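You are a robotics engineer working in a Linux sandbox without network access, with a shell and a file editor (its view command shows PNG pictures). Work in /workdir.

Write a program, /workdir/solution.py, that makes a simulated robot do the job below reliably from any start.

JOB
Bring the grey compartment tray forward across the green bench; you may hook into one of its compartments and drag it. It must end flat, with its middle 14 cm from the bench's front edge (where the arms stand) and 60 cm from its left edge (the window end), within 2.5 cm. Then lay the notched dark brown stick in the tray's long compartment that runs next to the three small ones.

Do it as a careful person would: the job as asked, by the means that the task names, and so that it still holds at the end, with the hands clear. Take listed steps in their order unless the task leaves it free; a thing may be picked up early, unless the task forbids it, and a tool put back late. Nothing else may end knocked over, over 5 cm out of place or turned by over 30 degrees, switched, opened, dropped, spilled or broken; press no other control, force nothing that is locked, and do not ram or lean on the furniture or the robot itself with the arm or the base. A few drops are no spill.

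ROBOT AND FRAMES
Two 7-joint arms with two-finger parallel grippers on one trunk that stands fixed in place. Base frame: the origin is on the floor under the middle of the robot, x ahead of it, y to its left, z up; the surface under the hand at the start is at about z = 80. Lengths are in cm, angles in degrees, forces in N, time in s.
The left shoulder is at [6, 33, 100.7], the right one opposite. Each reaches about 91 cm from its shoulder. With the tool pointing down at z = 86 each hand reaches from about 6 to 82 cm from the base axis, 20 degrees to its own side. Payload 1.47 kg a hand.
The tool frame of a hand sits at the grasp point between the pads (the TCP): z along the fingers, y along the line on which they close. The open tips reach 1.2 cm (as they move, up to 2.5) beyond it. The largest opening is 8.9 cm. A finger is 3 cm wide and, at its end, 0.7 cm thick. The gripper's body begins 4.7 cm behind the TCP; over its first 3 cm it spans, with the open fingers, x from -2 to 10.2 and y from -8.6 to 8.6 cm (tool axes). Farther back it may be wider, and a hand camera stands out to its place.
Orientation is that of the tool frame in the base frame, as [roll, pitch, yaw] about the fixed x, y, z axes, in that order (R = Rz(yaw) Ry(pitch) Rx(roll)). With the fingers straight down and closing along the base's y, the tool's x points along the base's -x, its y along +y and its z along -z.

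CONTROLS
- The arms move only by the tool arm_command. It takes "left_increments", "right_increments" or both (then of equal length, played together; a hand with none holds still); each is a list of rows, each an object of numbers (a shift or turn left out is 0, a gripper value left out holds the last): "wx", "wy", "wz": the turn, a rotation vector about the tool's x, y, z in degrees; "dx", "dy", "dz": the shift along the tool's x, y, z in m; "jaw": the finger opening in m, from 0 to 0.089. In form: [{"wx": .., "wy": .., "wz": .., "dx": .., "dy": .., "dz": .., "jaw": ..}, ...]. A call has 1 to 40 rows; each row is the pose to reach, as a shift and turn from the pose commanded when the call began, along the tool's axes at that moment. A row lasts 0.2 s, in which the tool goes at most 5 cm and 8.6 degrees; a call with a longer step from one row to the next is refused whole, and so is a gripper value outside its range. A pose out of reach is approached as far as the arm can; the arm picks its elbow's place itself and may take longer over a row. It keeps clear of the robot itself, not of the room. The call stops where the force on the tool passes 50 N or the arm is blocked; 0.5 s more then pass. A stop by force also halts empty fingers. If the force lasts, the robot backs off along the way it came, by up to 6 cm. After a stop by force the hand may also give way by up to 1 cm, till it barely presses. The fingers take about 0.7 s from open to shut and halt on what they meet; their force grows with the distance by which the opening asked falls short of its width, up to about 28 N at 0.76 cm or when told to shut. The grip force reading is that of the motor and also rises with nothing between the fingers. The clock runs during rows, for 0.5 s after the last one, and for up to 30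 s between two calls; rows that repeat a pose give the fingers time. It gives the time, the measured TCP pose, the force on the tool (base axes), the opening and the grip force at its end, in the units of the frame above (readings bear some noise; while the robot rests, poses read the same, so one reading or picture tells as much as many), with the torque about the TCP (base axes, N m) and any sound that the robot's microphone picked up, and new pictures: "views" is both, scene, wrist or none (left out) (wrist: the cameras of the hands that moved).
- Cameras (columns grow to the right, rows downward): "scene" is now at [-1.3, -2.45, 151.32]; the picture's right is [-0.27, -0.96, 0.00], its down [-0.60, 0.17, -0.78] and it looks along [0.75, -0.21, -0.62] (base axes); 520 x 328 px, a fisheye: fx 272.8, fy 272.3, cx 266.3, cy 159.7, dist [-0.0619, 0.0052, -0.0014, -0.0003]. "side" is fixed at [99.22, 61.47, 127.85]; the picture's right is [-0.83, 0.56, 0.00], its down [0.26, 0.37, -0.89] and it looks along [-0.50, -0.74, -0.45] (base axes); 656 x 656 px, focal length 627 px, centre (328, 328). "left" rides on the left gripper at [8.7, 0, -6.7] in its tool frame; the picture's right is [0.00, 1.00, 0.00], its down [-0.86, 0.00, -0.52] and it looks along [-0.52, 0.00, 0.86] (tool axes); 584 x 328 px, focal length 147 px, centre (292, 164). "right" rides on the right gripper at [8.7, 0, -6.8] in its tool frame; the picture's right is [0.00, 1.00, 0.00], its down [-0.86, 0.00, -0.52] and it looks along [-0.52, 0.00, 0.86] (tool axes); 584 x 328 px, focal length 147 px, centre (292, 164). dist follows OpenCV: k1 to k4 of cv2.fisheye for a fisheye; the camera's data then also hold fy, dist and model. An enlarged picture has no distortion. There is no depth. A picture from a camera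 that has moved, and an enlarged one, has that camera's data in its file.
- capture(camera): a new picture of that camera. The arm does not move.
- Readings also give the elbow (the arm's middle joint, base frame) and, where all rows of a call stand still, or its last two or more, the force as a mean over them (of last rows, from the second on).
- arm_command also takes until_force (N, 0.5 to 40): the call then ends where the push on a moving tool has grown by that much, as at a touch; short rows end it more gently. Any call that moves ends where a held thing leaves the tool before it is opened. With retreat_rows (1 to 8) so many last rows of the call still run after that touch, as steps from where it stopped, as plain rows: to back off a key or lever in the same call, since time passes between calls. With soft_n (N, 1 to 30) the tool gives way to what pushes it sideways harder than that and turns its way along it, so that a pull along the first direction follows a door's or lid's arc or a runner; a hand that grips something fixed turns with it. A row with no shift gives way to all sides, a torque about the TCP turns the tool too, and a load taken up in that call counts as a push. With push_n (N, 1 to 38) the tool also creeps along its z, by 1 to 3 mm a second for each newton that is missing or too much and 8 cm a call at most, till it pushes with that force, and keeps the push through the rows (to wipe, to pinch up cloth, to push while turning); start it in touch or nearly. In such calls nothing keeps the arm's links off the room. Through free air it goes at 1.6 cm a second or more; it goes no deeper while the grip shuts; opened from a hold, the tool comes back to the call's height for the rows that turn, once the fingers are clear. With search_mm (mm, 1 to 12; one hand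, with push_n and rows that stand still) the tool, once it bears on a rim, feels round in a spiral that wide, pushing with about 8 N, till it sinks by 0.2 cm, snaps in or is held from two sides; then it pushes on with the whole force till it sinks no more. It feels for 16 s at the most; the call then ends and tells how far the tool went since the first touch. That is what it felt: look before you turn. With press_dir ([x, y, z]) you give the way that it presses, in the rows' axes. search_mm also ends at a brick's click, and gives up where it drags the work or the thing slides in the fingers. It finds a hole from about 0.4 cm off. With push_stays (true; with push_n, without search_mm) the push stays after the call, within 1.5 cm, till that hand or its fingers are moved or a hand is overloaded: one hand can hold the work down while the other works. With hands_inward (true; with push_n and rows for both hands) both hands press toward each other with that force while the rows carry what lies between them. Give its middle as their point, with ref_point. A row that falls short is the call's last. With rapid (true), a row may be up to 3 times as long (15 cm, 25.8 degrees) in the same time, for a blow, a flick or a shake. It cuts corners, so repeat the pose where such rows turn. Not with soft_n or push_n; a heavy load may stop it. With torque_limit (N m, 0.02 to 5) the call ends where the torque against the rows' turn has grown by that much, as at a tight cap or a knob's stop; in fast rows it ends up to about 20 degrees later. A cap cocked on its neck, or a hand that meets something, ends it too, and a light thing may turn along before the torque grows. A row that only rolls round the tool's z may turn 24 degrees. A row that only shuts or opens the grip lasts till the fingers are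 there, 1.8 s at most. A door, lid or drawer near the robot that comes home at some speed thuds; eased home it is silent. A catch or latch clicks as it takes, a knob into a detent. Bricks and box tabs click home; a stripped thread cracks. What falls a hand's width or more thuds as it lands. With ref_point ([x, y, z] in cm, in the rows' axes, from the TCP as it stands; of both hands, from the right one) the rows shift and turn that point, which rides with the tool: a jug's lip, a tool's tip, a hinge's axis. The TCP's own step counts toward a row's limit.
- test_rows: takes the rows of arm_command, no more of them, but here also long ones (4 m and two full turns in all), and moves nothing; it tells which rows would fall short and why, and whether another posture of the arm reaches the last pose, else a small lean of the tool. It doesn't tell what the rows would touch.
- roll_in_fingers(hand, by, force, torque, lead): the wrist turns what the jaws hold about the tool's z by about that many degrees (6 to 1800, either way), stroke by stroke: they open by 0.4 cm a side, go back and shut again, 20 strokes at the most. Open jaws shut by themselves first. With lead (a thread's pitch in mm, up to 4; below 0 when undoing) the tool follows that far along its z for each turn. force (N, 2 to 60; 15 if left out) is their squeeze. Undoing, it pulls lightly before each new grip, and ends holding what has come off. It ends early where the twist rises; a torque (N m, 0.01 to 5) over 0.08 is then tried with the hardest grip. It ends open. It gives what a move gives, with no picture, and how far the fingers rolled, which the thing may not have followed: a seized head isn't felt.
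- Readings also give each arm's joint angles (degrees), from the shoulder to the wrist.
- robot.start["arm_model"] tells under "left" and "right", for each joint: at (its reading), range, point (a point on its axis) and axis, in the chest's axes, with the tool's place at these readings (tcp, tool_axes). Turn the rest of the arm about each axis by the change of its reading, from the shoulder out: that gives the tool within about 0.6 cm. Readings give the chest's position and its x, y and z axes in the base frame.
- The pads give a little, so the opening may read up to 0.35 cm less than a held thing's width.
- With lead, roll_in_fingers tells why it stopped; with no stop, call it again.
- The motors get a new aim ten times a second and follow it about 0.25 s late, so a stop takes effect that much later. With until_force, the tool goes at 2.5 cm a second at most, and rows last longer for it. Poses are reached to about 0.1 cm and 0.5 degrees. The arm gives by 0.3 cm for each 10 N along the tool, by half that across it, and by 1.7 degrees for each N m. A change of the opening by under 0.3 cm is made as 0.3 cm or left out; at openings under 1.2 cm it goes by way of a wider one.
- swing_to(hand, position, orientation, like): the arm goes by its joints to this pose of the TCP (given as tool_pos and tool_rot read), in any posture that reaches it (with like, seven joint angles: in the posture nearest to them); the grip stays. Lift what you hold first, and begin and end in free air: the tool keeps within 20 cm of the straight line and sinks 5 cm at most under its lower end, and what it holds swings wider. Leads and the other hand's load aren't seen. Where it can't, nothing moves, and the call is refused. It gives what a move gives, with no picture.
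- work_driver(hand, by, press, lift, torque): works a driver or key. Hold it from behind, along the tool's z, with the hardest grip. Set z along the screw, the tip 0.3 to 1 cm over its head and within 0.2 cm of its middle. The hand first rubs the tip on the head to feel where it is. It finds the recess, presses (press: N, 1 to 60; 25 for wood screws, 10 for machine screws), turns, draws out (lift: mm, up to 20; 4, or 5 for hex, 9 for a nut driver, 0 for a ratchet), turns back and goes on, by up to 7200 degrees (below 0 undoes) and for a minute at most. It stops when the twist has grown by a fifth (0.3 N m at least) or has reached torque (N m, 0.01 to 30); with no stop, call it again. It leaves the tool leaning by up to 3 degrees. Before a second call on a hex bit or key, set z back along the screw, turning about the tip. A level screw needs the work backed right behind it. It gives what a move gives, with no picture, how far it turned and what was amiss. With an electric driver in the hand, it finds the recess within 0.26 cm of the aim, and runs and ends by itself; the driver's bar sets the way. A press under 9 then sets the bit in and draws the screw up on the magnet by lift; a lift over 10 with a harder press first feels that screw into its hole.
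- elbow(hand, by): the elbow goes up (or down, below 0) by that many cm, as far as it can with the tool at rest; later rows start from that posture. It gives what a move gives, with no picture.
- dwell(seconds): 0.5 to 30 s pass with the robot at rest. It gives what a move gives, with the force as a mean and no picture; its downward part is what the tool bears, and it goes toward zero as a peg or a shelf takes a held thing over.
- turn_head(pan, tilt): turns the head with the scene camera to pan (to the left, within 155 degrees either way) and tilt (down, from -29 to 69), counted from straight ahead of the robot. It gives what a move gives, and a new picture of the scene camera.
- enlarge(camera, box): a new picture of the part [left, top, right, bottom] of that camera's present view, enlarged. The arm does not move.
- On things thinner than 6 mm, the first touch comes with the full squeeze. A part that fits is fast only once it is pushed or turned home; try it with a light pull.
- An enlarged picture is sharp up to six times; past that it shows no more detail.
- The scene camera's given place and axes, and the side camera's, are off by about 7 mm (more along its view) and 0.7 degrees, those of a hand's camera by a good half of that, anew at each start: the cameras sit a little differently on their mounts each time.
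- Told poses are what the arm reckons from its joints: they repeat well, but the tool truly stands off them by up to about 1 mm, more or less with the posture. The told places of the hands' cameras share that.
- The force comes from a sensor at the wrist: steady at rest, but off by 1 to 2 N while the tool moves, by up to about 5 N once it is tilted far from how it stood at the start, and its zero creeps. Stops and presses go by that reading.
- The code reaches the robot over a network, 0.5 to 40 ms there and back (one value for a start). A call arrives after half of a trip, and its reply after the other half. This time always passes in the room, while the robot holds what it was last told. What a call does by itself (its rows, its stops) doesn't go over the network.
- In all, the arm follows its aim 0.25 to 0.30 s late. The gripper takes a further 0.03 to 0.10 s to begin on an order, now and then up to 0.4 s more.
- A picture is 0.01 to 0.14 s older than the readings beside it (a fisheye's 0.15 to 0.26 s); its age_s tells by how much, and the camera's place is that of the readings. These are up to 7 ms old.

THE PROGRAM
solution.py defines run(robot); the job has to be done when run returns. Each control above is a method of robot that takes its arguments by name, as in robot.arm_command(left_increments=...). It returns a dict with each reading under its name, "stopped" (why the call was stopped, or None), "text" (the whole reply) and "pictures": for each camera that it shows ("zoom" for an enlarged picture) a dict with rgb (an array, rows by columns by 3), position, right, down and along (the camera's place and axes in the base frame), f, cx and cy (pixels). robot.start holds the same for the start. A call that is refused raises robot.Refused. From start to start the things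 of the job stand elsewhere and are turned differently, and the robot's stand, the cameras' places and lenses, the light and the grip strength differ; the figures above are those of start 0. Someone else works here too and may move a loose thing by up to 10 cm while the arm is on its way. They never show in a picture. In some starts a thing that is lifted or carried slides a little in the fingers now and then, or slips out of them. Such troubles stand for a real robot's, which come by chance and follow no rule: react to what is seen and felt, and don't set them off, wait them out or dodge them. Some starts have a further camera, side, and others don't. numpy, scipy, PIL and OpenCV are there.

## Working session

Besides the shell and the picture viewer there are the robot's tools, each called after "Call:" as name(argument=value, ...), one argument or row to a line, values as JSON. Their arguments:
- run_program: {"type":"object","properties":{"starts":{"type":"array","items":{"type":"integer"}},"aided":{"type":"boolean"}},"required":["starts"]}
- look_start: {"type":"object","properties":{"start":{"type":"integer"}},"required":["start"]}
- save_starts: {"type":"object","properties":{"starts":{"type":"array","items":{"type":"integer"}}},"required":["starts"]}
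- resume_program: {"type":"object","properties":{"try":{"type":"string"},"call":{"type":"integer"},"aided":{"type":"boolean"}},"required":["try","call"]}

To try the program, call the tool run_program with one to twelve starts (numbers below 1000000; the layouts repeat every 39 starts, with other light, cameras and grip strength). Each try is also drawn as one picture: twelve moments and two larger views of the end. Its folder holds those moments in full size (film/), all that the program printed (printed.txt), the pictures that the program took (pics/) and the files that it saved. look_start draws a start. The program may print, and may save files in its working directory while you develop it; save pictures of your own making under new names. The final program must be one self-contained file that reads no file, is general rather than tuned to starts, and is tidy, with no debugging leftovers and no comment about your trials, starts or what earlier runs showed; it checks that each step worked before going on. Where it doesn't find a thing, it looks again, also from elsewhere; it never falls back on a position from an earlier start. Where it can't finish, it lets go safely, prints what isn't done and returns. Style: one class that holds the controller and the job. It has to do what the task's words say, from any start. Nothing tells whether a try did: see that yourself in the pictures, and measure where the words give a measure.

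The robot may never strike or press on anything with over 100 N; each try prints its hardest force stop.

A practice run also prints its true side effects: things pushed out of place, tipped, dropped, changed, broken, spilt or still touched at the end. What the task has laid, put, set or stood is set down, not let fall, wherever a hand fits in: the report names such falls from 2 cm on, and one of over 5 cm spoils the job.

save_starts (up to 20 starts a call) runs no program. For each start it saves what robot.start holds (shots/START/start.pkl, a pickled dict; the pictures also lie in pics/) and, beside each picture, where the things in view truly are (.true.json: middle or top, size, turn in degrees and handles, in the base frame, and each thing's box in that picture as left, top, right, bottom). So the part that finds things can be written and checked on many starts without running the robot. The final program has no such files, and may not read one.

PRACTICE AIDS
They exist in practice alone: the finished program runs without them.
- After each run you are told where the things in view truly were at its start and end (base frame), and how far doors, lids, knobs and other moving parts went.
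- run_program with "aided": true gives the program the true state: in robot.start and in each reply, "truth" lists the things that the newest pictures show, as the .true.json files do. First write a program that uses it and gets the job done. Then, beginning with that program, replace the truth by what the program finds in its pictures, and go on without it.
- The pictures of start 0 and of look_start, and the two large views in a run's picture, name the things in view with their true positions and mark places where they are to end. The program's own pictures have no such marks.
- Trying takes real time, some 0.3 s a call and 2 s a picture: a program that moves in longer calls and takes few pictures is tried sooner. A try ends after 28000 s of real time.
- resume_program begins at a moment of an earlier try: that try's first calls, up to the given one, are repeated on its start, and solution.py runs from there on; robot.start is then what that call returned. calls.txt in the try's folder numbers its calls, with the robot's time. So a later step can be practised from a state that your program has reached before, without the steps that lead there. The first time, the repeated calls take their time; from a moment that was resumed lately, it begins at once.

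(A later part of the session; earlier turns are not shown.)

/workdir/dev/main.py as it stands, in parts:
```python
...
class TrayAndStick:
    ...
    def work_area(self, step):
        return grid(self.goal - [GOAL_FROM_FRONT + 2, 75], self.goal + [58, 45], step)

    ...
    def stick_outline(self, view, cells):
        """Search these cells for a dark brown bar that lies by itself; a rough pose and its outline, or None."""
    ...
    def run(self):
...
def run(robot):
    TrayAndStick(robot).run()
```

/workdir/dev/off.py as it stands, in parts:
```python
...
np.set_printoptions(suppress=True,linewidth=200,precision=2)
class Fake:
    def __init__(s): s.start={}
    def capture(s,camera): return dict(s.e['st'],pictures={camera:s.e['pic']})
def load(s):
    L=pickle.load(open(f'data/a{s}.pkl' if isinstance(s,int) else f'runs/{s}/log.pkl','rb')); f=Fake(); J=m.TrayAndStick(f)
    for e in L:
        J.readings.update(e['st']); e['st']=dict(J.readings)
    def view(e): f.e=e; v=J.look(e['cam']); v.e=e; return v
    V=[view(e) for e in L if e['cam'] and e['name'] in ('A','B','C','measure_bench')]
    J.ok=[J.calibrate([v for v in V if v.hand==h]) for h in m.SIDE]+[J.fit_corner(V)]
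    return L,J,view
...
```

Call:
run_program(
  starts=[3940,9285,14636,19980,25324,30668,36012,41356,46700,52045,57369,62720],
  aided=true,
)

```text
start 3940: the program ran to its end; ended at 72 s after 54 calls; force stops 0; side effects: none; picture: runs/014_start3940/film.png
truly, at the start (base frame, cm): drawer tray middle [69.1, 3.6, 81.7], turned -90.0 degrees; green bench front strip top [40.5, 0.0, 80.0], turned -90.0 degrees; notched wooden stick middle [52.9, -10.9, 80.9], turned 146.0 degrees; tray top [70.5, 3.6, 80.4], turned -90.0 degrees; wired motor middle [62.5, -22.3, 80.8], turned 90.0 degrees; black push-in terminal middle [70.7, -29.1, 80.9], turned to 0.0 degrees (shut 0.0, open 90.0); battery box switch middle [72.5, -30.0, 83.0], slid to -0.0 (shut 0.0, open 0.8); sawn pine block middle [65.0, -38.5, 81.0], turned 5.0 degrees; wood offcut middle [58.0, -44.0, 80.5], turned -75.0 degrees; rechargeable block battery middle [75.0, -30.0, 83.8], turned -90.0 degrees; battery box middle [73.8, -30.0, 81.3], turned -90.0 degrees
truly, at the end (base frame, cm): drawer tray middle [40.8, 14.6, 81.8], turned -90.0 degrees; green bench front strip top [40.5, 0.0, 80.0], turned -90.0 degrees; notched wooden stick middle [42.2, 11.8, 81.3], turned 180.0 degrees; tray top [42.2, 14.6, 80.4], turned -90.0 degrees; wired motor middle [62.5, -22.3, 80.8], turned 90.0 degrees; battery box switch middle [72.5, -30.0, 83.0], slid to -0.0 (shut 0.0, open 0.8); black push-in terminal middle [70.7, -29.1, 80.9], turned to 0.0 degrees (shut 0.0, open 90.0); rechargeable block battery middle [75.0, -30.0, 83.8], turned -90.0 degrees; battery box middle [73.8, -30.0, 81.3], turned -90.0 degrees; hot glue stick middle [64.7, 36.5, 80.3], turned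 177.0 degrees; sawn pine block middle [65.0, -38.5, 81.0], turned 5.0 degrees; hot glue stick middle [62.9, 38.1, 80.3], turned -171.0 degrees; hot glue stick middle [66.7, 37.0, 80.3], turned 4.0 degrees; lolly stick middle [55.3, 42.5, 80.1], turned -92.0 degrees; glue gun trigger middle [78.7, 33.7, 82.0], slid to -0.0 (shut 0.0, open 1.2); wood offcut middle [58.0, -44.0, 80.5], turned -75.0 degrees
truly, parts that move: black push-in terminal turns from 0 (shut) to 90 (open) degrees: 0 at the start, 0 to 0 on the way, 0 at the end; battery box switch slides from 0 (shut) to 8 (open) mm: -0 at the start, -0 to -0 on the way, -0 at the end; red push-in terminal turns from 0 (shut) to 90 (open) degrees: 0 at the start, 0 to 0 on the way, 0 at the end; glue gun trigger slides from 0 (shut) to 12 (open) mm: -0 at the start, -0 to -0 on the way, -0 at the end; wired motor shaft turns from 0 (shut) to 360 (open) degrees: 0 at the start, 0 to 0 on the way, 0 at the end
Done: the tray stands 0.3 cm from its place and the stick lies in it.
clock 72.4 calls 55 cpu 4.4

start 9285: the program ran to its end; ended at 71 s after 53 calls; force stops 0; side effects: none; picture: runs/014_start9285/film.png
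truly, at the start (base frame, cm): drawer tray middle [74.2, 2.8, 81.7], turned -90.0 degrees; green bench front strip top [45.5, 5.0, 80.0], turned -90.0 degrees; notched wooden stick middle [49.3, 0.9, 80.9], turned 117.0 degrees; tray top [75.6, 2.8, 80.4], turned -90.0 degrees; lolly stick middle [60.3, 47.5, 80.1], turned -92.0 degrees; hot glue stick middle [67.9, 43.1, 80.3], turned -171.0 degrees; lolly stick middle [62.5, 49.0, 80.1], turned -87.0 degrees; hot glue stick middle [69.7, 41.5, 80.3], turned 177.0 degrees; white motor lead middle [66.4, -20.3, 80.9]; wired motor middle [67.5, -17.3, 80.8], turned 90.0 degrees; hot glue stick middle [71.7, 42.0, 80.3], turned 4.0 degrees; blue motor lead middle [68.3, -20.6, 80.9]
truly, at the end (base frame, cm): drawer tray middle [46.1, 19.9, 81.8], turned -89.0 degrees; green bench front strip top [45.5, 5.0, 80.0], turned -90.0 degrees; notched wooden stick middle [47.5, 16.9, 81.3], turned -179.0 degrees; tray top [47.5, 19.9, 80.4], turned -89.0 degrees; white motor lead middle [66.4, -20.3, 80.9]; wired motor middle [67.5, -17.3, 80.8], turned 90.0 degrees; blue motor lead middle [68.3, -20.6, 80.9]; battery box switch middle [77.5, -25.0, 83.0], slid to -0.0 (shut 0.0, open 0.8); black push-in terminal middle [75.7, -24.1, 80.9], turned to 0.0 degrees (shut 0.0, open 90.0); sawn pine block middle [70.0, -33.5, 81.0], turned 5.0 degrees; red push-in terminal middle [75.7, -25.9, 80.9], turned to 0.0 degrees (shut 0.0, open 90.0); rechargeable block battery middle [80.0, -25.0, 83.8], turned -90.0 degrees; wood offcut middle [63.0, -39.0, 80.5], turned -75.0 degrees; battery box middle [78.8, -25.0, 81.3], turned -90.0 degrees; hot glue stick middle [69.7, 41.5, 80.3], turned 177.0 degrees; hot glue stick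 middle [67.9, 43.1, 80.3], turned -171.0 degrees
truly, parts that move: red push-in terminal turns from 0 (shut) to 90 (open) degrees: 0 at the start, 0 to 0 on the way, 0 at the end; black push-in terminal turns from 0 (shut) to 90 (open) degrees: 0 at the start, 0 to 0 on the way, 0 at the end; battery box switch slides from 0 (shut) to 8 (open) mm: -0 at the start, -0 to -0 on the way, -0 at the end; glue gun trigger slides from 0 (shut) to 12 (open) mm: -0 at the start, -0 to -0 on the way, -0 at the end
Done: the tray stands 0.3 cm from its place and the stick lies in it.
clock 70.8 calls 54 cpu 5.5

start 14636: the program ran to its end; ended at 63 s after 45 calls; force stops 0; side effects: none; picture: runs/014_start14636/film.png
truly, at the start (base frame, cm): drawer tray middle [72.9, -1.2, 81.7], turned -90.0 degrees; green bench front strip top [40.5, -5.0, 80.0], turned -90.0 degrees; notched wooden stick middle [46.0, -26.3, 80.9], turned 30.0 degrees; tray top [74.3, -1.2, 80.4], turned -90.0 degrees; lolly stick middle [55.3, 37.5, 80.1], turned -92.0 degrees; white motor lead middle [61.4, -30.3, 80.9]; hot glue stick middle [62.9, 33.1, 80.3], turned -171.0 degrees; wired motor middle [62.5, -27.3, 80.8], turned 90.0 degrees; hot glue stick middle [64.7, 31.5, 80.3], turned 177.0 degrees; lolly stick middle [57.5, 39.0, 80.1], turned -87.0 degrees; blue motor lead middle [63.3, -30.6, 80.9]; hot glue stick middle [66.7, 32.0, 80.3], turned 4.0 degrees; wood offcut middle [58.0, -49.0, 80.5], turned -75.0 degrees; sawn pine block middle [65.0, -43.5, 81.0], turned 5.0 degrees; battery box switch middle [72.5, -35.0, 83.0], slid to -0.0 (shut 0.0, open 0.8); red push-in terminal middle [70.7, -35.9, 80.9], turned to 0.0 degrees (shut 0.0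, open 90.0)
truly, at the end (base frame, cm): drawer tray middle [40.4, 10.0, 81.8], turned -90.0 degrees; green bench front strip top [40.5, -5.0, 80.0], turned -90.0 degrees; notched wooden stick middle [41.8, 7.1, 81.3], turned 1.0 degrees; tray top [41.8, 10.0, 80.4], turned -90.0 degrees; wired motor middle [62.5, -27.3, 80.8], turned 90.0 degrees; white motor lead middle [61.4, -30.3, 80.9]; blue motor lead middle [63.3, -30.6, 80.9]; hot glue stick middle [64.7, 31.5, 80.3], turned 177.0 degrees; hot glue stick middle [62.9, 33.1, 80.3], turned -171.0 degrees; hot glue stick middle [66.7, 32.0, 80.3], turned 4.0 degrees; lolly stick middle [55.3, 37.5, 80.1], turned -92.0 degrees; battery box switch middle [72.5, -35.0, 83.0], slid to -0.0 (shut 0.0, open 0.8); rechargeable block battery middle [75.0, -35.0, 83.8], turned -90.0 degrees; lolly stick middle [57.5, 39.0, 80.1], turned -87.0 degrees; hot glue stick middle [75.0, 33.1, 82.0], turned 0.0 degrees; red push-in terminal middle [70.7, -35.9, 80.9], turned to 0.0 degrees (shut 0.0, open 90.0)
truly, parts that move: battery box switch slides from 0 (shut) to 8 (open) mm: -0 at the start, -0 to -0 on the way, -0 at the end; red push-in terminal turns from 0 (shut) to 90 (open) degrees: 0 at the start, 0 to 0 on the way, 0 at the end; black push-in terminal turns from 0 (shut) to 90 (open) degrees: 0 at the start, 0 to 0 on the way, 0 at the end; glue gun trigger slides from 0 (shut) to 12 (open) mm: -0 at the start, -0 to -0 on the way, -0 at the end
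Done: the tray stands 0.4 cm from its place and the stick lies in it.
clock 62.6 calls 46 cpu 4.0

start 19980: the program ran to its end; ended at 84 s after 59 calls; force stops 0; side effects: none; picture: runs/014_start19980/film.png
truly, at the start (base frame, cm): drawer tray middle [66.7, 4.9, 81.7], turned -90.0 degrees; green bench front strip top [40.5, 0.0, 80.0], turned -90.0 degrees; notched wooden stick middle [49.2, -2.5, 80.9], turned 57.0 degrees; tray top [68.1, 4.9, 80.4], turned -90.0 degrees; wired motor middle [62.5, -22.3, 80.8], turned 90.0 degrees; black push-in terminal middle [70.7, -29.1, 80.9], turned to 0.0 degrees (shut 0.0, open 90.0); battery box switch middle [72.5, -30.0, 83.0], slid to -0.0 (shut 0.0, open 0.8); red push-in terminal middle [70.7, -30.9, 80.9], turned to 0.0 degrees (shut 0.0, open 90.0); sawn pine block middle [65.0, -38.5, 81.0], turned 5.0 degrees; rechargeable block battery middle [75.0, -30.0, 83.8], turned -90.0 degrees; battery box middle [73.8, -30.0, 81.3], turned -90.0 degrees; wood offcut middle [58.0, -44.0, 80.5], turned -75.0 degrees; lolly stick middle [55.3, 42.5, 80.1], turned -92.0 degrees; lolly stick middle [57.5, 44.0, 80.1], turned -87.0 degrees; hot glue stick middle [62.9, 38.1, 80.3], turned -171.0 degrees; hot glue stick middle [64.7, 36.5, 80.3], turned 177.0 degrees
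truly, at the end (base frame, cm): drawer tray middle [40.4, 15.0, 81.8], turned -91.0 degrees; green bench front strip top [40.5, 0.0, 80.0], turned -90.0 degrees; notched wooden stick middle [41.7, 12.0, 81.3], turned -1.0 degrees; tray top [41.8, 15.0, 80.4], turned -91.0 degrees; wired motor middle [62.5, -22.3, 80.8], turned 90.0 degrees; battery box switch middle [72.5, -30.0, 83.0], slid to -0.0 (shut 0.0, open 0.8); black push-in terminal middle [70.7, -29.1, 80.9], turned to 0.0 degrees (shut 0.0, open 90.0); rechargeable block battery middle [75.0, -30.0, 83.8], turned -90.0 degrees; red push-in terminal middle [70.7, -30.9, 80.9], turned to 0.0 degrees (shut 0.0, open 90.0); battery box middle [73.8, -30.0, 81.3], turned -90.0 degrees; hot glue stick middle [64.7, 36.5, 80.3], turned 177.0 degrees; hot glue stick middle [62.9, 38.1, 80.3], turned -171.0 degrees; sawn pine block middle [65.0, -38.5, 81.0], turned 5.0 degrees; hot glue stick middle [66.7, 37.0, 80.3], turned 4.0 degrees; bottle top middle [92.1, -4.7, 113.5], turned -90.0 degrees; lolly stick middle [55.3, 42.5, 80.1], turned -92.0 degrees
truly, parts that move: black push-in terminal turns from 0 (shut) to 90 (open) degrees: 0 at the start, 0 to 0 on the way, 0 at the end; battery box switch slides from 0 (shut) to 8 (open) mm: -0 at the start, -0 to -0 on the way, -0 at the end; red push-in terminal turns from 0 (shut) to 90 (open) degrees: 0 at the start, 0 to 0 on the way, 0 at the end; glue gun trigger slides from 0 (shut) to 12 (open) mm: -0 at the start, -0 to -0 on the way, -0 at the end
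Done: the tray stands 0.6 cm from its place and the stick lies in it.
clock 84.3 calls 60 cpu 4.9

start 25324: the program ran to its end; ended at 90 s after 66 calls; force stops 0; side effects: none; picture: runs/014_start25324/film.png
truly, at the start (base frame, cm): drawer tray middle [77.3, 8.2, 81.7], turned -90.0 degrees; green bench front strip top [45.5, 0.0, 80.0], turned -90.0 degrees; notched wooden stick middle [57.6, -16.5, 80.9], turned 57.0 degrees; tray top [78.7, 8.2, 80.4], turned -90.0 degrees; white motor lead middle [66.4, -25.3, 80.9]; wired motor middle [67.5, -22.3, 80.8], turned 90.0 degrees; blue motor lead middle [68.3, -25.6, 80.9]; lolly stick middle [60.3, 42.5, 80.1], turned -92.0 degrees; hot glue stick middle [67.9, 38.1, 80.3], turned -171.0 degrees; wood offcut middle [63.0, -44.0, 80.5], turned -75.0 degrees; hot glue stick middle [69.7, 36.5, 80.3], turned 177.0 degrees; lolly stick middle [62.5, 44.0, 80.1], turned -87.0 degrees; sawn pine block middle [70.0, -38.5, 81.0], turned 5.0 degrees; black push-in terminal middle [75.7, -29.1, 80.9], turned to 0.0 degrees (shut 0.0, open 90.0); red push-in terminal middle [75.7, -30.9, 80.9], turned to 0.0 degrees (shut 0.0, open 90.0); battery box switch middle [77.5, -30.0, 83.0], slid to -0.0 (shut 0.0, open 0.8)
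truly, at the end (base frame, cm): drawer tray middle [46.0, 15.2, 81.8], turned -90.0 degrees; green bench front strip top [45.5, 0.0, 80.0], turned -90.0 degrees; notched wooden stick middle [47.4, 12.0, 81.3], turned 1.0 degrees; tray top [47.3, 15.2, 80.4], turned -90.0 degrees; wired motor middle [67.5, -22.3, 80.8], turned 90.0 degrees; white motor lead middle [66.4, -25.3, 80.9]; blue motor lead middle [68.3, -25.6, 80.9]; battery box switch middle [77.5, -30.0, 83.0], slid to -0.0 (shut 0.0, open 0.8); black push-in terminal middle [75.7, -29.1, 80.9], turned to 0.0 degrees (shut 0.0, open 90.0); rechargeable block battery middle [80.0, -30.0, 83.8], turned -90.0 degrees; red push-in terminal middle [75.7, -30.9, 80.9], turned to 0.0 degrees (shut 0.0, open 90.0); hot glue stick middle [69.7, 36.5, 80.3], turned 177.0 degrees; hot glue stick middle [67.9, 38.1, 80.3], turned -171.0 degrees; sawn pine block middle [70.0, -38.5, 81.0], turned 5.0 degrees; battery box middle [78.8, -30.0, 81.3], turned -90.0 degrees; hot glue stick middle [71.7, 37.0, 80.3], turned 4.0 degrees
truly, parts that move: black push-in terminal turns from 0 (shut) to 90 (open) degrees: 0 at the start, 0 to 0 on the way, 0 at the end; red push-in terminal turns from 0 (shut) to 90 (open) degrees: 0 at the start, 0 to 0 on the way, 0 at the end; battery box switch slides from 0 (shut) to 8 (open) mm: -0 at the start, -0 to -0 on the way, -0 at the end; glue gun trigger slides from 0 (shut) to 12 (open) mm: -0 at the start, -0 to -0 on the way, -0 at the end; glue gun switch slides from 0 (shut) to 8 (open) mm: 8 at the start, 8 to 8 on the way, 8 at the end
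Looking again: the stick slipped out of the fingers.
Done: the tray stands 0.0 cm from its place and the stick lies in it.
clock 90.3 calls 67 cpu 6.0

start 30668: the program ran to its end; ended at 62 s after 45 calls; force stops 0; side effects: none; picture: runs/014_start30668/film.png
truly, at the start (base frame, cm): drawer tray middle [74.3, -0.2, 81.7], turned -90.0 degrees; green bench front strip top [45.5, 0.0, 80.0], turned -90.0 degrees; notched wooden stick middle [55.5, -10.8, 80.9], turned -9.0 degrees; tray top [75.7, -0.2, 80.4], turned -90.0 degrees; wired motor middle [67.5, -22.3, 80.8], turned 90.0 degrees; lolly stick middle [60.3, 42.5, 80.1], turned -92.0 degrees; wood offcut middle [63.0, -44.0, 80.5], turned -75.0 degrees; hot glue stick middle [67.9, 38.1, 80.3], turned -171.0 degrees; lolly stick middle [62.5, 44.0, 80.1], turned -87.0 degrees; hot glue stick middle [69.7, 36.5, 80.3], turned 177.0 degrees; sawn pine block middle [70.0, -38.5, 81.0], turned 5.0 degrees; hot glue stick middle [71.7, 37.0, 80.3], turned 4.0 degrees; black push-in terminal middle [75.7, -29.1, 80.9], turned to 0.0 degrees (shut 0.0, open 90.0); wood offcut middle [61.5, -53.0, 80.5], turned -35.0 degrees; rechargeable block battery middle [80.0, -30.0, 83.8], turned -90.0 degrees; battery box middle [78.8, -30.0, 81.3], turned -90.0 degrees
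truly, at the end (base frame, cm): drawer tray middle [46.1, 15.0, 81.8], turned -90.0 degrees; green bench front strip top [45.5, 0.0, 80.0], turned -90.0 degrees; notched wooden stick middle [46.4, 11.8, 81.3], turned 1.0 degrees; tray top [47.5, 15.0, 80.4], turned -90.0 degrees; wired motor middle [67.5, -22.3, 80.8], turned 90.0 degrees; black push-in terminal middle [75.7, -29.1, 80.9], turned to 0.0 degrees (shut 0.0, open 90.0); rechargeable block battery middle [80.0, -30.0, 83.8], turned -90.0 degrees; hot glue stick middle [69.7, 36.5, 80.3], turned 177.0 degrees; hot glue stick middle [67.9, 38.1, 80.3], turned -171.0 degrees; sawn pine block middle [70.0, -38.5, 81.0], turned 5.0 degrees; battery box middle [78.8, -30.0, 81.3], turned -90.0 degrees; hot glue stick middle [71.7, 37.0, 80.3], turned 4.0 degrees; lolly stick middle [60.3, 42.5, 80.1], turned -92.0 degrees; wood offcut middle [63.0, -44.0, 80.5], turned -75.0 degrees; lolly stick middle [62.5, 44.0, 80.1], turned -87.0 degrees; hot glue stick middle [80.0, 38.1, 82.0], turned 0.0 degrees
truly, parts that move: black push-in terminal turns from 0 (shut) to 90 (open) degrees: 0 at the start, 0 to 0 on the way, 0 at the end; red push-in terminal turns from 0 (shut) to 90 (open) degrees: 0 at the start, 0 to 0 on the way, 0 at the end; glue gun trigger slides from 0 (shut) to 12 (open) mm: -0 at the start, -0 to -0 on the way, -0 at the end; battery box switch slides from 0 (shut) to 8 (open) mm: -0 at the start, -0 to -0 on the way, -0 at the end
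Looking again: the stick slipped out of the fingers.
Done: the tray stands 0.3 cm from its place and the stick lies in it.
clock 61.6 calls 46 cpu 4.0

start 36012: the program ran to its end; ended at 60 s after 45 calls; force stops 0; side effects: none; picture: runs/014_start36012/film.png
truly, at the start (base frame, cm): drawer tray middle [75.9, 7.8, 81.7], turned -90.0 degrees; green bench front strip top [50.5, 5.0, 80.0], turned -90.0 degrees; notched wooden stick middle [62.7, -16.1, 80.9], turned 79.0 degrees; tray top [77.3, 7.8, 80.4], turned -90.0 degrees; wired motor middle [72.5, -17.3, 80.8], turned 90.0 degrees; wood offcut middle [68.0, -39.0, 80.5], turned -75.0 degrees; sawn pine block middle [75.0, -33.5, 81.0], turned 5.0 degrees; black push-in terminal middle [80.7, -24.1, 80.9], turned to 0.0 degrees (shut 0.0, open 90.0)
truly, at the end (base frame, cm): drawer tray middle [50.9, 20.1, 81.8], turned -90.0 degrees; green bench front strip top [50.5, 5.0, 80.0], turned -90.0 degrees; notched wooden stick middle [52.1, 17.2, 81.3], turned 180.0 degrees; tray top [52.3, 20.1, 80.4], turned -90.0 degrees; wired motor middle [72.5, -17.3, 80.8], turned 90.0 degrees; sawn pine block middle [75.0, -33.5, 81.0], turned 5.0 degrees; battery box switch middle [82.5, -25.0, 83.0], slid to -0.0 (shut 0.0, open 0.8); wood offcut middle [68.0, -39.0, 80.5], turned -75.0 degrees; black push-in terminal middle [80.7, -24.1, 80.9], turned to 0.0 degrees (shut 0.0, open 90.0); rechargeable block battery middle [85.0, -25.0, 83.8], turned -90.0 degrees; battery box middle [83.8, -25.0, 81.3], turned -90.0 degrees; hot glue stick middle [74.7, 41.5, 80.3], turned 177.0 degrees; hot glue stick middle [72.9, 43.1, 80.3], turned -171.0 degrees; lolly stick middle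 [65.3, 47.5, 80.1], turned -92.0 degrees; wood offcut middle [66.5, -48.0, 80.5], turned -35.0 degrees; hot glue stick middle [76.7, 42.0, 80.3], turned 4.0 degrees
truly, parts that move: black push-in terminal turns from 0 (shut) to 90 (open) degrees: 0 at the start, 0 to 0 on the way, 0 at the end; battery box switch slides from 0 (shut) to 8 (open) mm: -0 at the start, -0 to -0 on the way, -0 at the end; glue gun trigger slides from 0 (shut) to 12 (open) mm: -0 at the start, -0 to -0 on the way, -0 at the end; wired motor shaft turns from 0 (shut) to 360 (open) degrees: 0 at the start, 0 to 0 on the way, 0 at the end
Done: the tray stands 0.1 cm from its place and the stick lies in it.
clock 60.3 calls 46 cpu 3.9

start 41356: the program ran to its end; ended at 72 s after 52 calls; force stops 0; side effects: none; picture: runs/014_start41356/film.png
truly, at the start (base frame, cm): drawer tray middle [78.3, 3.7, 81.7], turned -90.0 degrees; green bench front strip top [45.5, 5.0, 80.0], turned -90.0 degrees; notched wooden stick middle [57.7, -11.9, 80.9], turned 37.0 degrees; tray top [79.7, 3.7, 80.4], turned -90.0 degrees; wired motor middle [67.5, -17.3, 80.8], turned 90.0 degrees; wood offcut middle [63.0, -39.0, 80.5], turned -75.0 degrees; sawn pine block middle [70.0, -33.5, 81.0], turned 5.0 degrees; rechargeable block battery middle [80.0, -25.0, 83.8], turned -90.0 degrees; battery box middle [78.8, -25.0, 81.3], turned -90.0 degrees; wood offcut middle [61.5, -48.0, 80.5], turned -35.0 degrees
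truly, at the end (base frame, cm): drawer tray middle [46.0, 19.9, 81.8], turned -90.0 degrees; green bench front strip top [45.5, 5.0, 80.0], turned -90.0 degrees; notched wooden stick middle [47.2, 16.8, 81.3], turned 0.0 degrees; tray top [47.3, 19.9, 80.4], turned -90.0 degrees; wired motor middle [67.5, -17.3, 80.8], turned 90.0 degrees; sawn pine block middle [70.0, -33.5, 81.0], turned 5.0 degrees; rechargeable block battery middle [80.0, -25.0, 83.8], turned -90.0 degrees; wood offcut middle [63.0, -39.0, 80.5], turned -75.0 degrees; battery box middle [78.8, -25.0, 81.3], turned -90.0 degrees; hot glue stick middle [69.7, 41.5, 80.3], turned 177.0 degrees; hot glue stick middle [67.9, 43.1, 80.3], turned -171.0 degrees; hot glue stick middle [71.7, 42.0, 80.3], turned 4.0 degrees; rechargeable block battery middle [82.3, -34.5, 80.8], turned -78.0 degrees; lolly stick middle [60.3, 47.5, 80.1], turned -92.0 degrees; wood offcut middle [61.5, -48.0, 80.5], turned -35.0 degrees; lolly stick middle [62.5, 49.0, 80.1], turned -87.0 degrees
truly, parts that move: battery box switch slides from 0 (shut) to 8 (open) mm: -0 at the start, -0 to -0 on the way, -0 at the end; bottom left parts cabinet drawer slides from 0 (shut) to 125 (open) mm: 0 at the start, 0 to 0 on the way, 0 at the end; bottom second parts cabinet drawer slides from 0 (shut) to 125 (open) mm: 0 at the start, 0 to 0 on the way, 0 at the end; glue gun trigger slides from 0 (shut) to 12 (open) mm: -0 at the start, -0 to -0 on the way, -0 at the end; black push-in terminal turns from 0 (shut) to 90 (open) degrees: 0 at the start, 0 to 0 on the way, 0 at the end
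Done: the tray stands 0.2 cm from its place and the stick lies in it.
clock 71.6 calls 53 cpu 4.6

start 46700: the program ran to its end; ended at 82 s after 59 calls; force stops 0; side effects: none; picture: runs/014_start46700/film.png
truly, at the start (base frame, cm): drawer tray middle [76.1, 6.1, 81.7], turned -90.0 degrees; green bench front strip top [45.5, 0.0, 80.0], turned -90.0 degrees; notched wooden stick middle [54.7, -5.7, 80.9], turned -47.0 degrees; tray top [77.5, 6.1, 80.4], turned -90.0 degrees; lolly stick middle [60.3, 42.5, 80.1], turned -92.0 degrees; lolly stick middle [62.5, 44.0, 80.1], turned -87.0 degrees; hot glue stick middle [67.9, 38.1, 80.3], turned -171.0 degrees; hot glue stick middle [69.7, 36.5, 80.3], turned 177.0 degrees; hot glue stick middle [71.7, 37.0, 80.3], turned 4.0 degrees; white motor lead middle [66.4, -25.3, 80.9]; wired motor middle [67.5, -22.3, 80.8], turned 90.0 degrees
truly, at the end (base frame, cm): drawer tray middle [46.1, 14.7, 81.8], turned -90.0 degrees; green bench front strip top [45.5, 0.0, 80.0], turned -90.0 degrees; notched wooden stick middle [47.4, 11.8, 81.3], turned 0.0 degrees; tray top [47.5, 14.7, 80.4], turned -90.0 degrees; wired motor middle [67.5, -22.3, 80.8], turned 90.0 degrees; white motor lead middle [66.4, -25.3, 80.9]; blue motor lead middle [68.3, -25.6, 80.9]; battery box switch middle [77.5, -30.0, 83.0], slid to -0.0 (shut 0.0, open 0.8); rechargeable block battery middle [80.0, -30.0, 83.8], turned -90.0 degrees; hot glue stick middle [69.7, 36.5, 80.3], turned 177.0 degrees; hot glue stick middle [67.9, 38.1, 80.3], turned -171.0 degrees; sawn pine block middle [70.0, -38.5, 81.0], turned 5.0 degrees; battery box middle [78.8, -30.0, 81.3], turned -90.0 degrees; hot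 glue stick middle [71.7, 37.0, 80.3], turned 4.0 degrees; lolly stick middle [60.3, 42.5, 80.1], turned -92.0 degrees; wood offcut middle [63.0, -44.0, 80.5], turned -75.0 degrees
truly, parts that move: red push-in terminal turns from 0 (shut) to 90 (open) degrees: 0 at the start, 0 to 0 on the way, 0 at the end; battery box switch slides from 0 (shut) to 8 (open) mm: -0 at the start, -0 to -0 on the way, -0 at the end; black push-in terminal turns from 0 (shut) to 90 (open) degrees: 0 at the start, 0 to 0 on the way, 0 at the end; glue gun trigger slides from 0 (shut) to 12 (open) mm: -0 at the start, -0 to -0 on the way, -0 at the end; glue gun switch slides from 0 (shut) to 8 (open) mm: 8 at the start, 8 to 8 on the way, 8 at the end; wired motor shaft turns from 0 (shut) to 360 (open) degrees: 0 at the start, 0 to 0 on the way, 0 at the end
Done: the tray stands 0.1 cm from its place and the stick lies in it.
clock 81.9 calls 60 cpu 4.9

start 52045: the program ran to its end; ended at 98 s after 71 calls; force stops 0; side effects: none; picture: runs/014_start52045/film.png
truly, at the start (base frame, cm): drawer tray middle [76.5, 9.9, 81.7], turned -90.0 degrees; green bench front strip top [50.5, 0.0, 80.0], turned -90.0 degrees; notched wooden stick middle [56.1, -6.0, 80.9], turned 127.0 degrees; tray top [77.9, 9.9, 80.4], turned -90.0 degrees; lolly stick middle [65.3, 42.5, 80.1], turned -92.0 degrees
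truly, at the end (base frame, cm): drawer tray middle [51.1, 15.1, 81.8], turned -90.0 degrees; green bench front strip top [50.5, 0.0, 80.0], turned -90.0 degrees; notched wooden stick middle [52.4, 12.2, 81.3], turned -180.0 degrees; tray top [52.5, 15.1, 80.4], turned -90.0 degrees; white motor lead middle [71.4, -25.3, 80.9]; wired motor middle [72.5, -22.3, 80.8], turned 90.0 degrees; blue motor lead middle [73.3, -25.6, 80.9]; black push-in terminal middle [80.7, -29.1, 80.9], turned to 0.0 degrees (shut 0.0, open 90.0); battery box switch middle [82.5, -30.0, 83.0], slid to -0.0 (shut 0.0, open 0.8); hot glue stick middle [74.7, 36.5, 80.3], turned 177.0 degrees; hot glue stick middle [72.9, 38.1, 80.3], turned -171.0 degrees; lolly stick middle [65.3, 42.5, 80.1], turned -92.0 degrees; red push-in terminal middle [80.7, -30.9, 80.9], turned to 0.0 degrees (shut 0.0, open 90.0); sawn pine block middle [75.0, -38.5, 81.0], turned 5.0 degrees; rechargeable block battery middle [85.0, -30.0, 83.8], turned -90.0 degrees; hot glue stick middle [76.7, 37.0, 80.3], turned 4.0 degrees
truly, parts that move: red push-in terminal turns from 0 (shut) to 90 (open) degrees: 0 at the start, 0 to 0 on the way, 0 at the end; black push-in terminal turns from 0 (shut) to 90 (open) degrees: 0 at the start, 0 to 0 on the way, 0 at the end; battery box switch slides from 0 (shut) to 8 (open) mm: -0 at the start, -0 to -0 on the way, -0 at the end; glue gun trigger slides from 0 (shut) to 12 (open) mm: -0 at the start, -0 to -0 on the way, -0 at the end
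Looking again: the stick lies in the tray's way.
Done: the tray stands 0.1 cm from its place and the stick lies in it.
clock 97.5 calls 72 cpu 5.7

start 57369: the program ran to its end; ended at 63 s after 45 calls; force stops 0; side effects: none; picture: runs/014_start57369/film.png
truly, at the start (base frame, cm): drawer tray middle [80.7, 5.8, 81.7], turned -90.0 degrees; green bench front strip top [50.5, 0.0, 80.0], turned -90.0 degrees; notched wooden stick middle [61.5, -20.8, 80.9], turned -113.0 degrees; tray top [82.1, 5.8, 80.4], turned -90.0 degrees; lolly stick middle [65.3, 42.5, 80.1], turned -92.0 degrees; lolly stick middle [67.5, 44.0, 80.1], turned -87.0 degrees; hot glue stick middle [72.9, 38.1, 80.3], turned -171.0 degrees; hot glue stick middle [74.7, 36.5, 80.3], turned 177.0 degrees; hot glue stick middle [76.7, 37.0, 80.3], turned 4.0 degrees
truly, at the end (base frame, cm): drawer tray middle [50.9, 15.0, 81.8], turned -90.0 degrees; green bench front strip top [50.5, 0.0, 80.0], turned -90.0 degrees; notched wooden stick middle [52.2, 12.2, 81.3], turned -180.0 degrees; tray top [52.3, 15.0, 80.4], turned -90.0 degrees; white motor lead middle [71.4, -25.3, 80.9]; wired motor middle [72.5, -22.3, 80.8], turned 90.0 degrees; blue motor lead middle [73.3, -25.6, 80.9]; black push-in terminal middle [80.7, -29.1, 80.9], turned to 0.0 degrees (shut 0.0, open 90.0); battery box switch middle [82.5, -30.0, 83.0], slid to -0.0 (shut 0.0, open 0.8); hot glue stick middle [74.7, 36.5, 80.3], turned 177.0 degrees; hot glue stick middle [72.9, 38.1, 80.3], turned -171.0 degrees; lolly stick middle [65.3, 42.5, 80.1], turned -92.0 degrees; red push-in terminal middle [80.7, -30.9, 80.9], turned to 0.0 degrees (shut 0.0, open 90.0); sawn pine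 block middle [75.0, -38.5, 81.0], turned 5.0 degrees; rechargeable block battery middle [85.0, -30.0, 83.8], turned -90.0 degrees; hot glue stick middle [76.7, 37.0, 80.3], turned 4.0 degrees
truly, parts that move: red push-in terminal turns from 0 (shut) to 90 (open) degrees: 0 at the start, 0 to 0 on the way, 0 at the end; black push-in terminal turns from 0 (shut) to 90 (open) degrees: 0 at the start, 0 to 0 on the way, 0 at the end; battery box switch slides from 0 (shut) to 8 (open) mm: -0 at the start, -0 to -0 on the way, -0 at the end; glue gun trigger slides from 0 (shut) to 12 (open) mm: -0 at the start, -0 to -0 on the way, -0 at the end; glue gun switch slides from 0 (shut) to 8 (open) mm: 8 at the start, 8 to 8 on the way, 8 at the end
Done: the tray stands 0.1 cm from its place and the stick lies in it.
clock 62.9 calls 46 cpu 3.9

start 62720: the program ran to its end; ended at 63 s after 45 calls; force stops 0; side effects: none; picture: runs/014_start62720/film.png
truly, at the start (base frame, cm): drawer tray middle [74.2, 8.2, 81.7], turned -90.0 degrees; green bench front strip top [45.5, 0.0, 80.0], turned -90.0 degrees; notched wooden stick middle [52.9, -15.8, 80.9], turned 68.0 degrees; tray top [75.6, 8.2, 80.4], turned -90.0 degrees; wired motor middle [67.5, -22.3, 80.8], turned 90.0 degrees; wood offcut middle [63.0, -44.0, 80.5], turned -75.0 degrees; sawn pine block middle [70.0, -38.5, 81.0], turned 5.0 degrees; black push-in terminal middle [75.7, -29.1, 80.9], turned to 0.0 degrees (shut 0.0, open 90.0); rechargeable block battery middle [80.0, -30.0, 83.8], turned -90.0 degrees; battery box middle [78.8, -30.0, 81.3], turned -90.0 degrees
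truly, at the end (base frame, cm): drawer tray middle [46.0, 14.8, 81.8], turned -90.0 degrees; green bench front strip top [45.5, 0.0, 80.0], turned -90.0 degrees; notched wooden stick middle [47.3, 11.7, 81.3], turned 0.0 degrees; tray top [47.4, 14.8, 80.4], turned -90.0 degrees; wired motor middle [67.5, -22.3, 80.8], turned 90.0 degrees; battery box switch middle [77.5, -30.0, 83.0], slid to -0.0 (shut 0.0, open 0.8); black push-in terminal middle [75.7, -29.1, 80.9], turned to 0.0 degrees (shut 0.0, open 90.0); rechargeable block battery middle [80.0, -30.0, 83.8], turned -90.0 degrees; red push-in terminal middle [75.7, -30.9, 80.9], turned to 0.0 degrees (shut 0.0, open 90.0); hot glue stick middle [69.7, 36.5, 80.3], turned 177.0 degrees; hot glue stick middle [67.9, 38.1, 80.3], turned -171.0 degrees; sawn pine block middle [70.0, -38.5, 81.0], turned 5.0 degrees; battery box middle [78.8, -30.0, 81.3], turned -90.0 degrees; hot glue stick middle [71.7, 37.0, 80.3], turned 4.0 degrees; lolly stick middle [60.3, 42.5, 80.1], turned -92.0 degrees; wood offcut middle [63.0, -44.0, 80.5], turned -75.0 degrees
truly, parts that move: black push-in terminal turns from 0 (shut) to 90 (open) degrees: 0 at the start, 0 to 0 on the way, 0 at the end; red push-in terminal turns from 0 (shut) to 90 (open) degrees: 0 at the start, 0 to 0 on the way, 0 at the end; glue gun trigger slides from 0 (shut) to 12 (open) mm: -0 at the start, -0 to -0 on the way, -0 at the end; battery box switch slides from 0 (shut) to 8 (open) mm: -0 at the start, -0 to -0 on the way, -0 at the end; glue gun switch slides from 0 (shut) to 8 (open) mm: 8 at the start, 8 to 8 on the way, 8 at the end
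Done: the tray stands 0.2 cm from its place and the stick lies in it.
clock 63.4 calls 46 cpu 4.2
```

```bash
cd /workdir; python3 dev/ana.py 014 | cut -c1-250; python3 dev/trace.py 014_start30668 37 41 | cut -c1-150; python3 dev/trace.py 014_start52045 10 40 | grep -v "survey left\|set_jaw" | cut -c1-170
```

```text
014_start3940 55 surveys 3 miss 0.4 stick [ 1.4 -2.8] z81.3 terr 0.17@53 serr 0.26@53 | stick moved [-6.8 -4.2] in 29..30(move<pick_stick); layr@83.18
014_start9285 54 surveys 5 miss 0.1 stick [ 1.35 -3.02] z81.3 terr 0.36@30 serr 0.55@52 | layl@83.04
014_start14636 46 surveys 3 miss 0.6 stick [ 1.4 -2.9] z81.3 terr 0.38@44 serr 0.32@27 | layr@83.23
014_start19980 60 surveys 4 miss 0.6 stick [ 1.35 -2.98] z81.3 terr 0.37@58 serr 0.39@41 | layl@82.73; layr@83.12
014_start25324 67 surveys 5 miss 0.2 stick [ 1.4 -3.2] z81.3 terr 0.42@50 serr 0.15@50 |  tray moved [-5.1  2.6] in 11..12(move<approach<take_d);  tray moved [-0.7  0.4] in 12..13(set_jaw<take_divider); STOP38(move<lay_in_tray) pose is now the measur
014_start30668 46 surveys 3 miss 0.1 stick [ 0.3 -3.2] z81.3 terr 0.31@27 serr 0.26@27 | layr@83.62; stick moved [-0.7  0. ] in 39..40(set_jaw<let_go)
014_start36012 46 surveys 3 miss 0.1 stick [ 1.2 -2.9] z81.3 terr 0.19@11 serr 0.51@44 | layr@83.11
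014_start41356 53 surveys 3 miss 0.1 stick [ 1.2 -3.1] z81.3 terr 0.24@44 serr 0.12@34 |  tray moved [-3.   5.6] in 14..15(move<take_divider<dr); STOP16(feel_to<take_divider<d) as far along as the tool got; layr@83.06
014_start46700 60 surveys 4 miss 0.3 stick [ 1.3 -2.9] z81.3 terr 0.12@41 serr 0.27@41 | layr@82.77; layr@83.11
014_start52045 72 surveys 5 miss 0.1 stick [ 1.3 -2.9] z81.3 terr 0.09@63 serr 0.46@70 | layr@82.95; layr@83.10
014_start57369 46 surveys 3 miss 0.1 stick [ 1.3 -2.8] z81.3 terr 0.22@22 serr 0.18@44 | layr@83.18
014_start62720 46 surveys 3 miss 0.2 stick [ 1.3 -3.1] z81.3 terr 0.22@18 serr 0.38@27 | layr@83.16
37 0 PIC lay_in_tray right tray=[46.1 15.   0.1] true[46.1 15.  81.8],0,0
38 52 mv move<lay_in_tray r[47.6 12.  87.2 89.8  0. ] g2.0
39 55 mv feel_to<set_down<lay_in_tray r[47.5 12.  83.6 90.   0.1] g0.0 STOP stopped in row 14 (right hand): the forc
40 56 mv set_jaw<let_go r[47.5 12.  83.7 90.  -0.3] g2.0
41 58 mv move<rise<let_go r[47.5 12.  91.3 90.  -0. ] g2.0
11 0 PIC survey right tray=[76.5  9.8  0.1] true[76.5  9.9 81.7],0,0 stick=[55.9 -6.1 80.5 36.7  0. ] true[56.1 -6.  80.9],217,0
12 16 mv move<approach<take_divider<drag_tray l[71.  13.9 90.9 -0.2 20.3] g8.9 r[ 46.  -45.1 103.9   0.2   0.4] g8.9
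14 0 PIC take_divider<drag_tray left tray=[76.5  9.9  0. ] true[76.5  9.9 81.7],0,0
15 18 mv move<take_divider<drag_tray l[71.  14.  87.6  0.4 19.8] g3.5
16 21 mv feel_to<take_divider<drag_tray l[71.  14.  83.8 -0.1 20.1] g3.5
18 0 PIC take_divider<drag_tray left tray=[76.5 10.  -0.3] true[76.5 10.  81.8],0,0
20 26 mv move<rise<let_go l[70.9 14.  91.2 -0.2 20.3] g2.0
21 28 mv move<survey l[ 56.1  17.  110.   -0.1  23.8] g8.9 r[ 56.1 -17.1 110.   -0.1  24. ] g8.9
23 0 PIC survey right tray=[76.5  9.9 -0.2] true[76.5 10.  81.8],0,0 stick=[56.  -6.2 80.5 36.4  0. ] true[56.1 -6.  80.9],217,0
24 32 mv move<approach<inspect_stick<pick_stick l[ 46.   45.  103.9   0.   -0.2] g8.9 r[54.3 -7.3 93.  36.5  0.1] g8.9
25 0 PIC inspect_stick<pick_stick right stick=[56.1 -6.2 80.5 37.5  0. ] true[56.1 -6.  80.9],217,0
26 33 mv move<pick_stick r[56.1 -6.2 85.7 37.5 -0.3] g4.5
27 36 mv feel_to<pick_stick r[56.1 -6.2 82.7 37.5  0. ] g4.5
28 0 PIC stick_between_fingers<pick_stick right
30 39 mv move<lift_stick<pick_stick r[56.2 -6.2 87.3 37.5  0.2] g2.0
31 40 mv move<lay_aside r[ 55.1 -10.   87.2  37.5  -0.2] g2.0
32 44 mv feel_to<set_down<lay_aside r[ 55.2 -10.1  83.   37.5   0.3] g2.0 STOP stopped in row 17 (right hand): the forc
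34 47 mv move<set_down<lay_aside r[ 55.2 -10.   89.2  37.5  -0.1] g2.4
35 50 mv move<survey l[ 56.  17. 110.  -0.  24.] g8.9 r[ 55.9 -16.9 110.    0.1  24.1] g8.9
37 0 PIC survey right tray=[76.5  9.9 -0.2] true[76.5 10.  81.8],0,0 stick=[ 55.1 -10.   80.5  37.    0. ] true[55.3 -9.9 80.9],218,0
38 53 mv move<approach<take_divider<drag_tray l[71.  14.  90.9 -0.2 20. ] g8.9 r[ 45.9 -45.  104.2  -0.1   0. ] g8.9
40 0 PIC take_divider<drag_tray left tray=[76.5 10.  -0.2] true[76.5 10.  81.8],0,0
```

```bash
cd /workdir; cat > dev/t6.py <<'E'
"""margins: true stick score vs best false score; calibration inliers"""
import sys,glob; sys.path[:0]=['dev','.']
from off import *
from multiprocessing import Pool
def one(run):
    inl=[]; ls=m.least_squares
    def spy(f,*a,**k):
        r=ls(f,*a,**k)
        if k.get('loss')=='cauchy': inl.append(int((np.abs(r.fun)<.08).sum()))
        return r
    m.least_squares=spy; L,J,view=load(run); m.least_squares=ls
    br=m.best_rectangle; tr=[]; fa=[]
    for i,e in enumerate(L):
        if e['name']!='survey' or not e['cam']: continue
        k=i+1 if e['cam']=='right' else i+2
        J.tray=L[k]['J']['tray']; 
        if J.tray is None: continue
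        c=np.array(L[k-1]['T']['notched wooden stick']['centre'][:2]); v=view(e); C=J.work_area(.33); near=np.linalg.norm(C-c,axis=-1)<6.5; got=[]
        def spy2(w,u,*a):
            got.append(br(w*near,u,*a)); got.append(br(w*~near,u,*a)); return (0,got[0][1])
        m.best_rectangle=spy2; J.stick_outline(v,C); m.best_rectangle=br
        tr.append(got[0][0]); fa.append((got[1][0],*(got[1][1][:2]-J.goal),i))
    tr=np.array(tr).reshape(-1,2).max(1)
    return f"{run[4:]} inl {inl[1::2]} true {tr} false {np.array(max(fa))}"
if __name__=='__main__':
    runs=[d[5:] for p in sys.argv[1:] for d in sorted(glob.glob(f'runs/{p}*'))]
    with Pool(4) as P:
        for s in P.imap(one,runs): print(s)
E
OMP_NUM_THREADS=1 timeout 550 python3 dev/t6.py 013 014
```

```text
multiprocessing.pool.RemoteTraceback: 
"""
Traceback (most recent call last):
  File "/workdir/dev/t6.py", line 11, in one
    m.least_squares=spy; L,J,view=load(run); m.least_squares=ls
                                  ~~~~^^^^^
  File "/workdir/dev/off.py", line 9, in load
    L=pickle.load(open(f'data/a{s}.pkl' if isinstance(s,int) else f'runs/{s}/log.pkl','rb')); f=Fake(); J=m.TrayAndStick(f)
                                                                                                          ~~~~~~~~~~~~~~^^^
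  File "/workdir/dev/main.py", line 203, in __init__
    self.troubles = (RuntimeError, ValueError, robot.Refused)
                                               ^^^^^^^^^^^^^
AttributeError: 'Fake' object has no attribute 'Refused'
"""

The above exception was the direct cause of the following exception:

Traceback (most recent call last):
  File "/workdir/dev/t6.py", line 28, in <module>
    for s in P.imap(one,runs): print(s)
             ~~~~~~^^^^^^^^^^
AttributeError: 'Fake' object has no attribute 'Refused'
```

```bash
cd /workdir; sed -i 's/^class Fake:/class Fake:\n    Refused=KeyError/' dev/off.py; OMP_NUM_THREADS=1 timeout 550 python3 dev/t6.py 013 014 2>&1 | tail -26
```

```text
start44 inl [314, 294] true [0.82 0.84 0.91] false [  0.5   31.19 -71.04  33.  ]
start5 inl [310, 296] true [0.92 0.91 0.96] false [  0.38  35.48 -54.54  11.  ]
start78 inl [304, 292] true [0.87 0.88 0.94] false [  0.37  20.63 -63.78  51.  ]
start80 inl [275, 248] true [0.8  0.86 0.94] false [  0.4   36.47 -54.21  44.  ]
start81 inl [318, 292] true [0.49 0.88 0.53 0.94] false [  0.38  35.81 -54.54  49.  ]
start82 inl [271, 279] true [0.87 0.86 0.91] false [  0.31  35.15 -54.21  51.  ]
start84 inl [286, 288] true [0.94 0.94 0.93] false [  0.31  20.96 -38.7   47.  ]
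start85 inl [298, 302] true [0.79 0.8  0.96] false [  0.34  14.03 -65.1   43.  ]
start86 inl [298, 272] true [0.94 0.92 0.93] false [  0.36  35.15 -54.54  30.  ]
start87 inl [244, 258] true [0.81 0.83 0.96] false [  0.43  18.98 -73.35  43.  ]
start88 inl [292, 286] true [0.92 0.93 0.96] false [  0.38  27.56 -53.88  56.  ]
start96 inl [302, 253] true [0.86 0.86 0.95] false [  0.35  27.23 -53.55  10.  ]
start14636 inl [243, 218] true [0.88 0.88 0.96] false [  0.4   21.29 -63.45  44.  ]
start19980 inl [247, 270] true [0.72 0.83 0.85 0.94] false [  0.33  21.62 -38.04  24.  ]
start25324 inl [303, 303] true [0.89 0.88 0.49 0.91 0.94] false [  0.43  20.63 -63.78  46.  ]
start30668 inl [313, 298] true [0.82 0.84 0.94] false [  0.38  17.33 -73.35  43.  ]
start36012 inl [314, 289] true [0.93 0.94 0.95] false [  0.47  31.85 -72.69  26.  ]
start3940 inl [252, 256] true [0.81 0.83 0.94] false [  0.51  18.98 -73.02  52.  ]
start41356 inl [300, 299] true [0.85 0.84 0.95] false [  0.4   35.48 -54.54  51.  ]
start46700 inl [298, 296] true [0.9  0.89 0.89 0.96] false [  0.42  20.96 -63.45  41.  ]
start52045 inl [308, 298] true [0.86 0.86 0.9  0.9  0.96] false [  0.37  27.56 -53.88  52.  ]
start57369 inl [272, 291] true [0.87 0.88 0.93] false [  0.32  35.81 -54.54  11.  ]
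start62720 inl [300, 288] true [0.92 0.93 0.94] false [  0.35  35.15 -54.21  44.  ]
start9285 inl [322, 304] true [0.41 0.85 0.46 0.89 0.93] false [  0.41  35.48 -54.21  52.  ]
```

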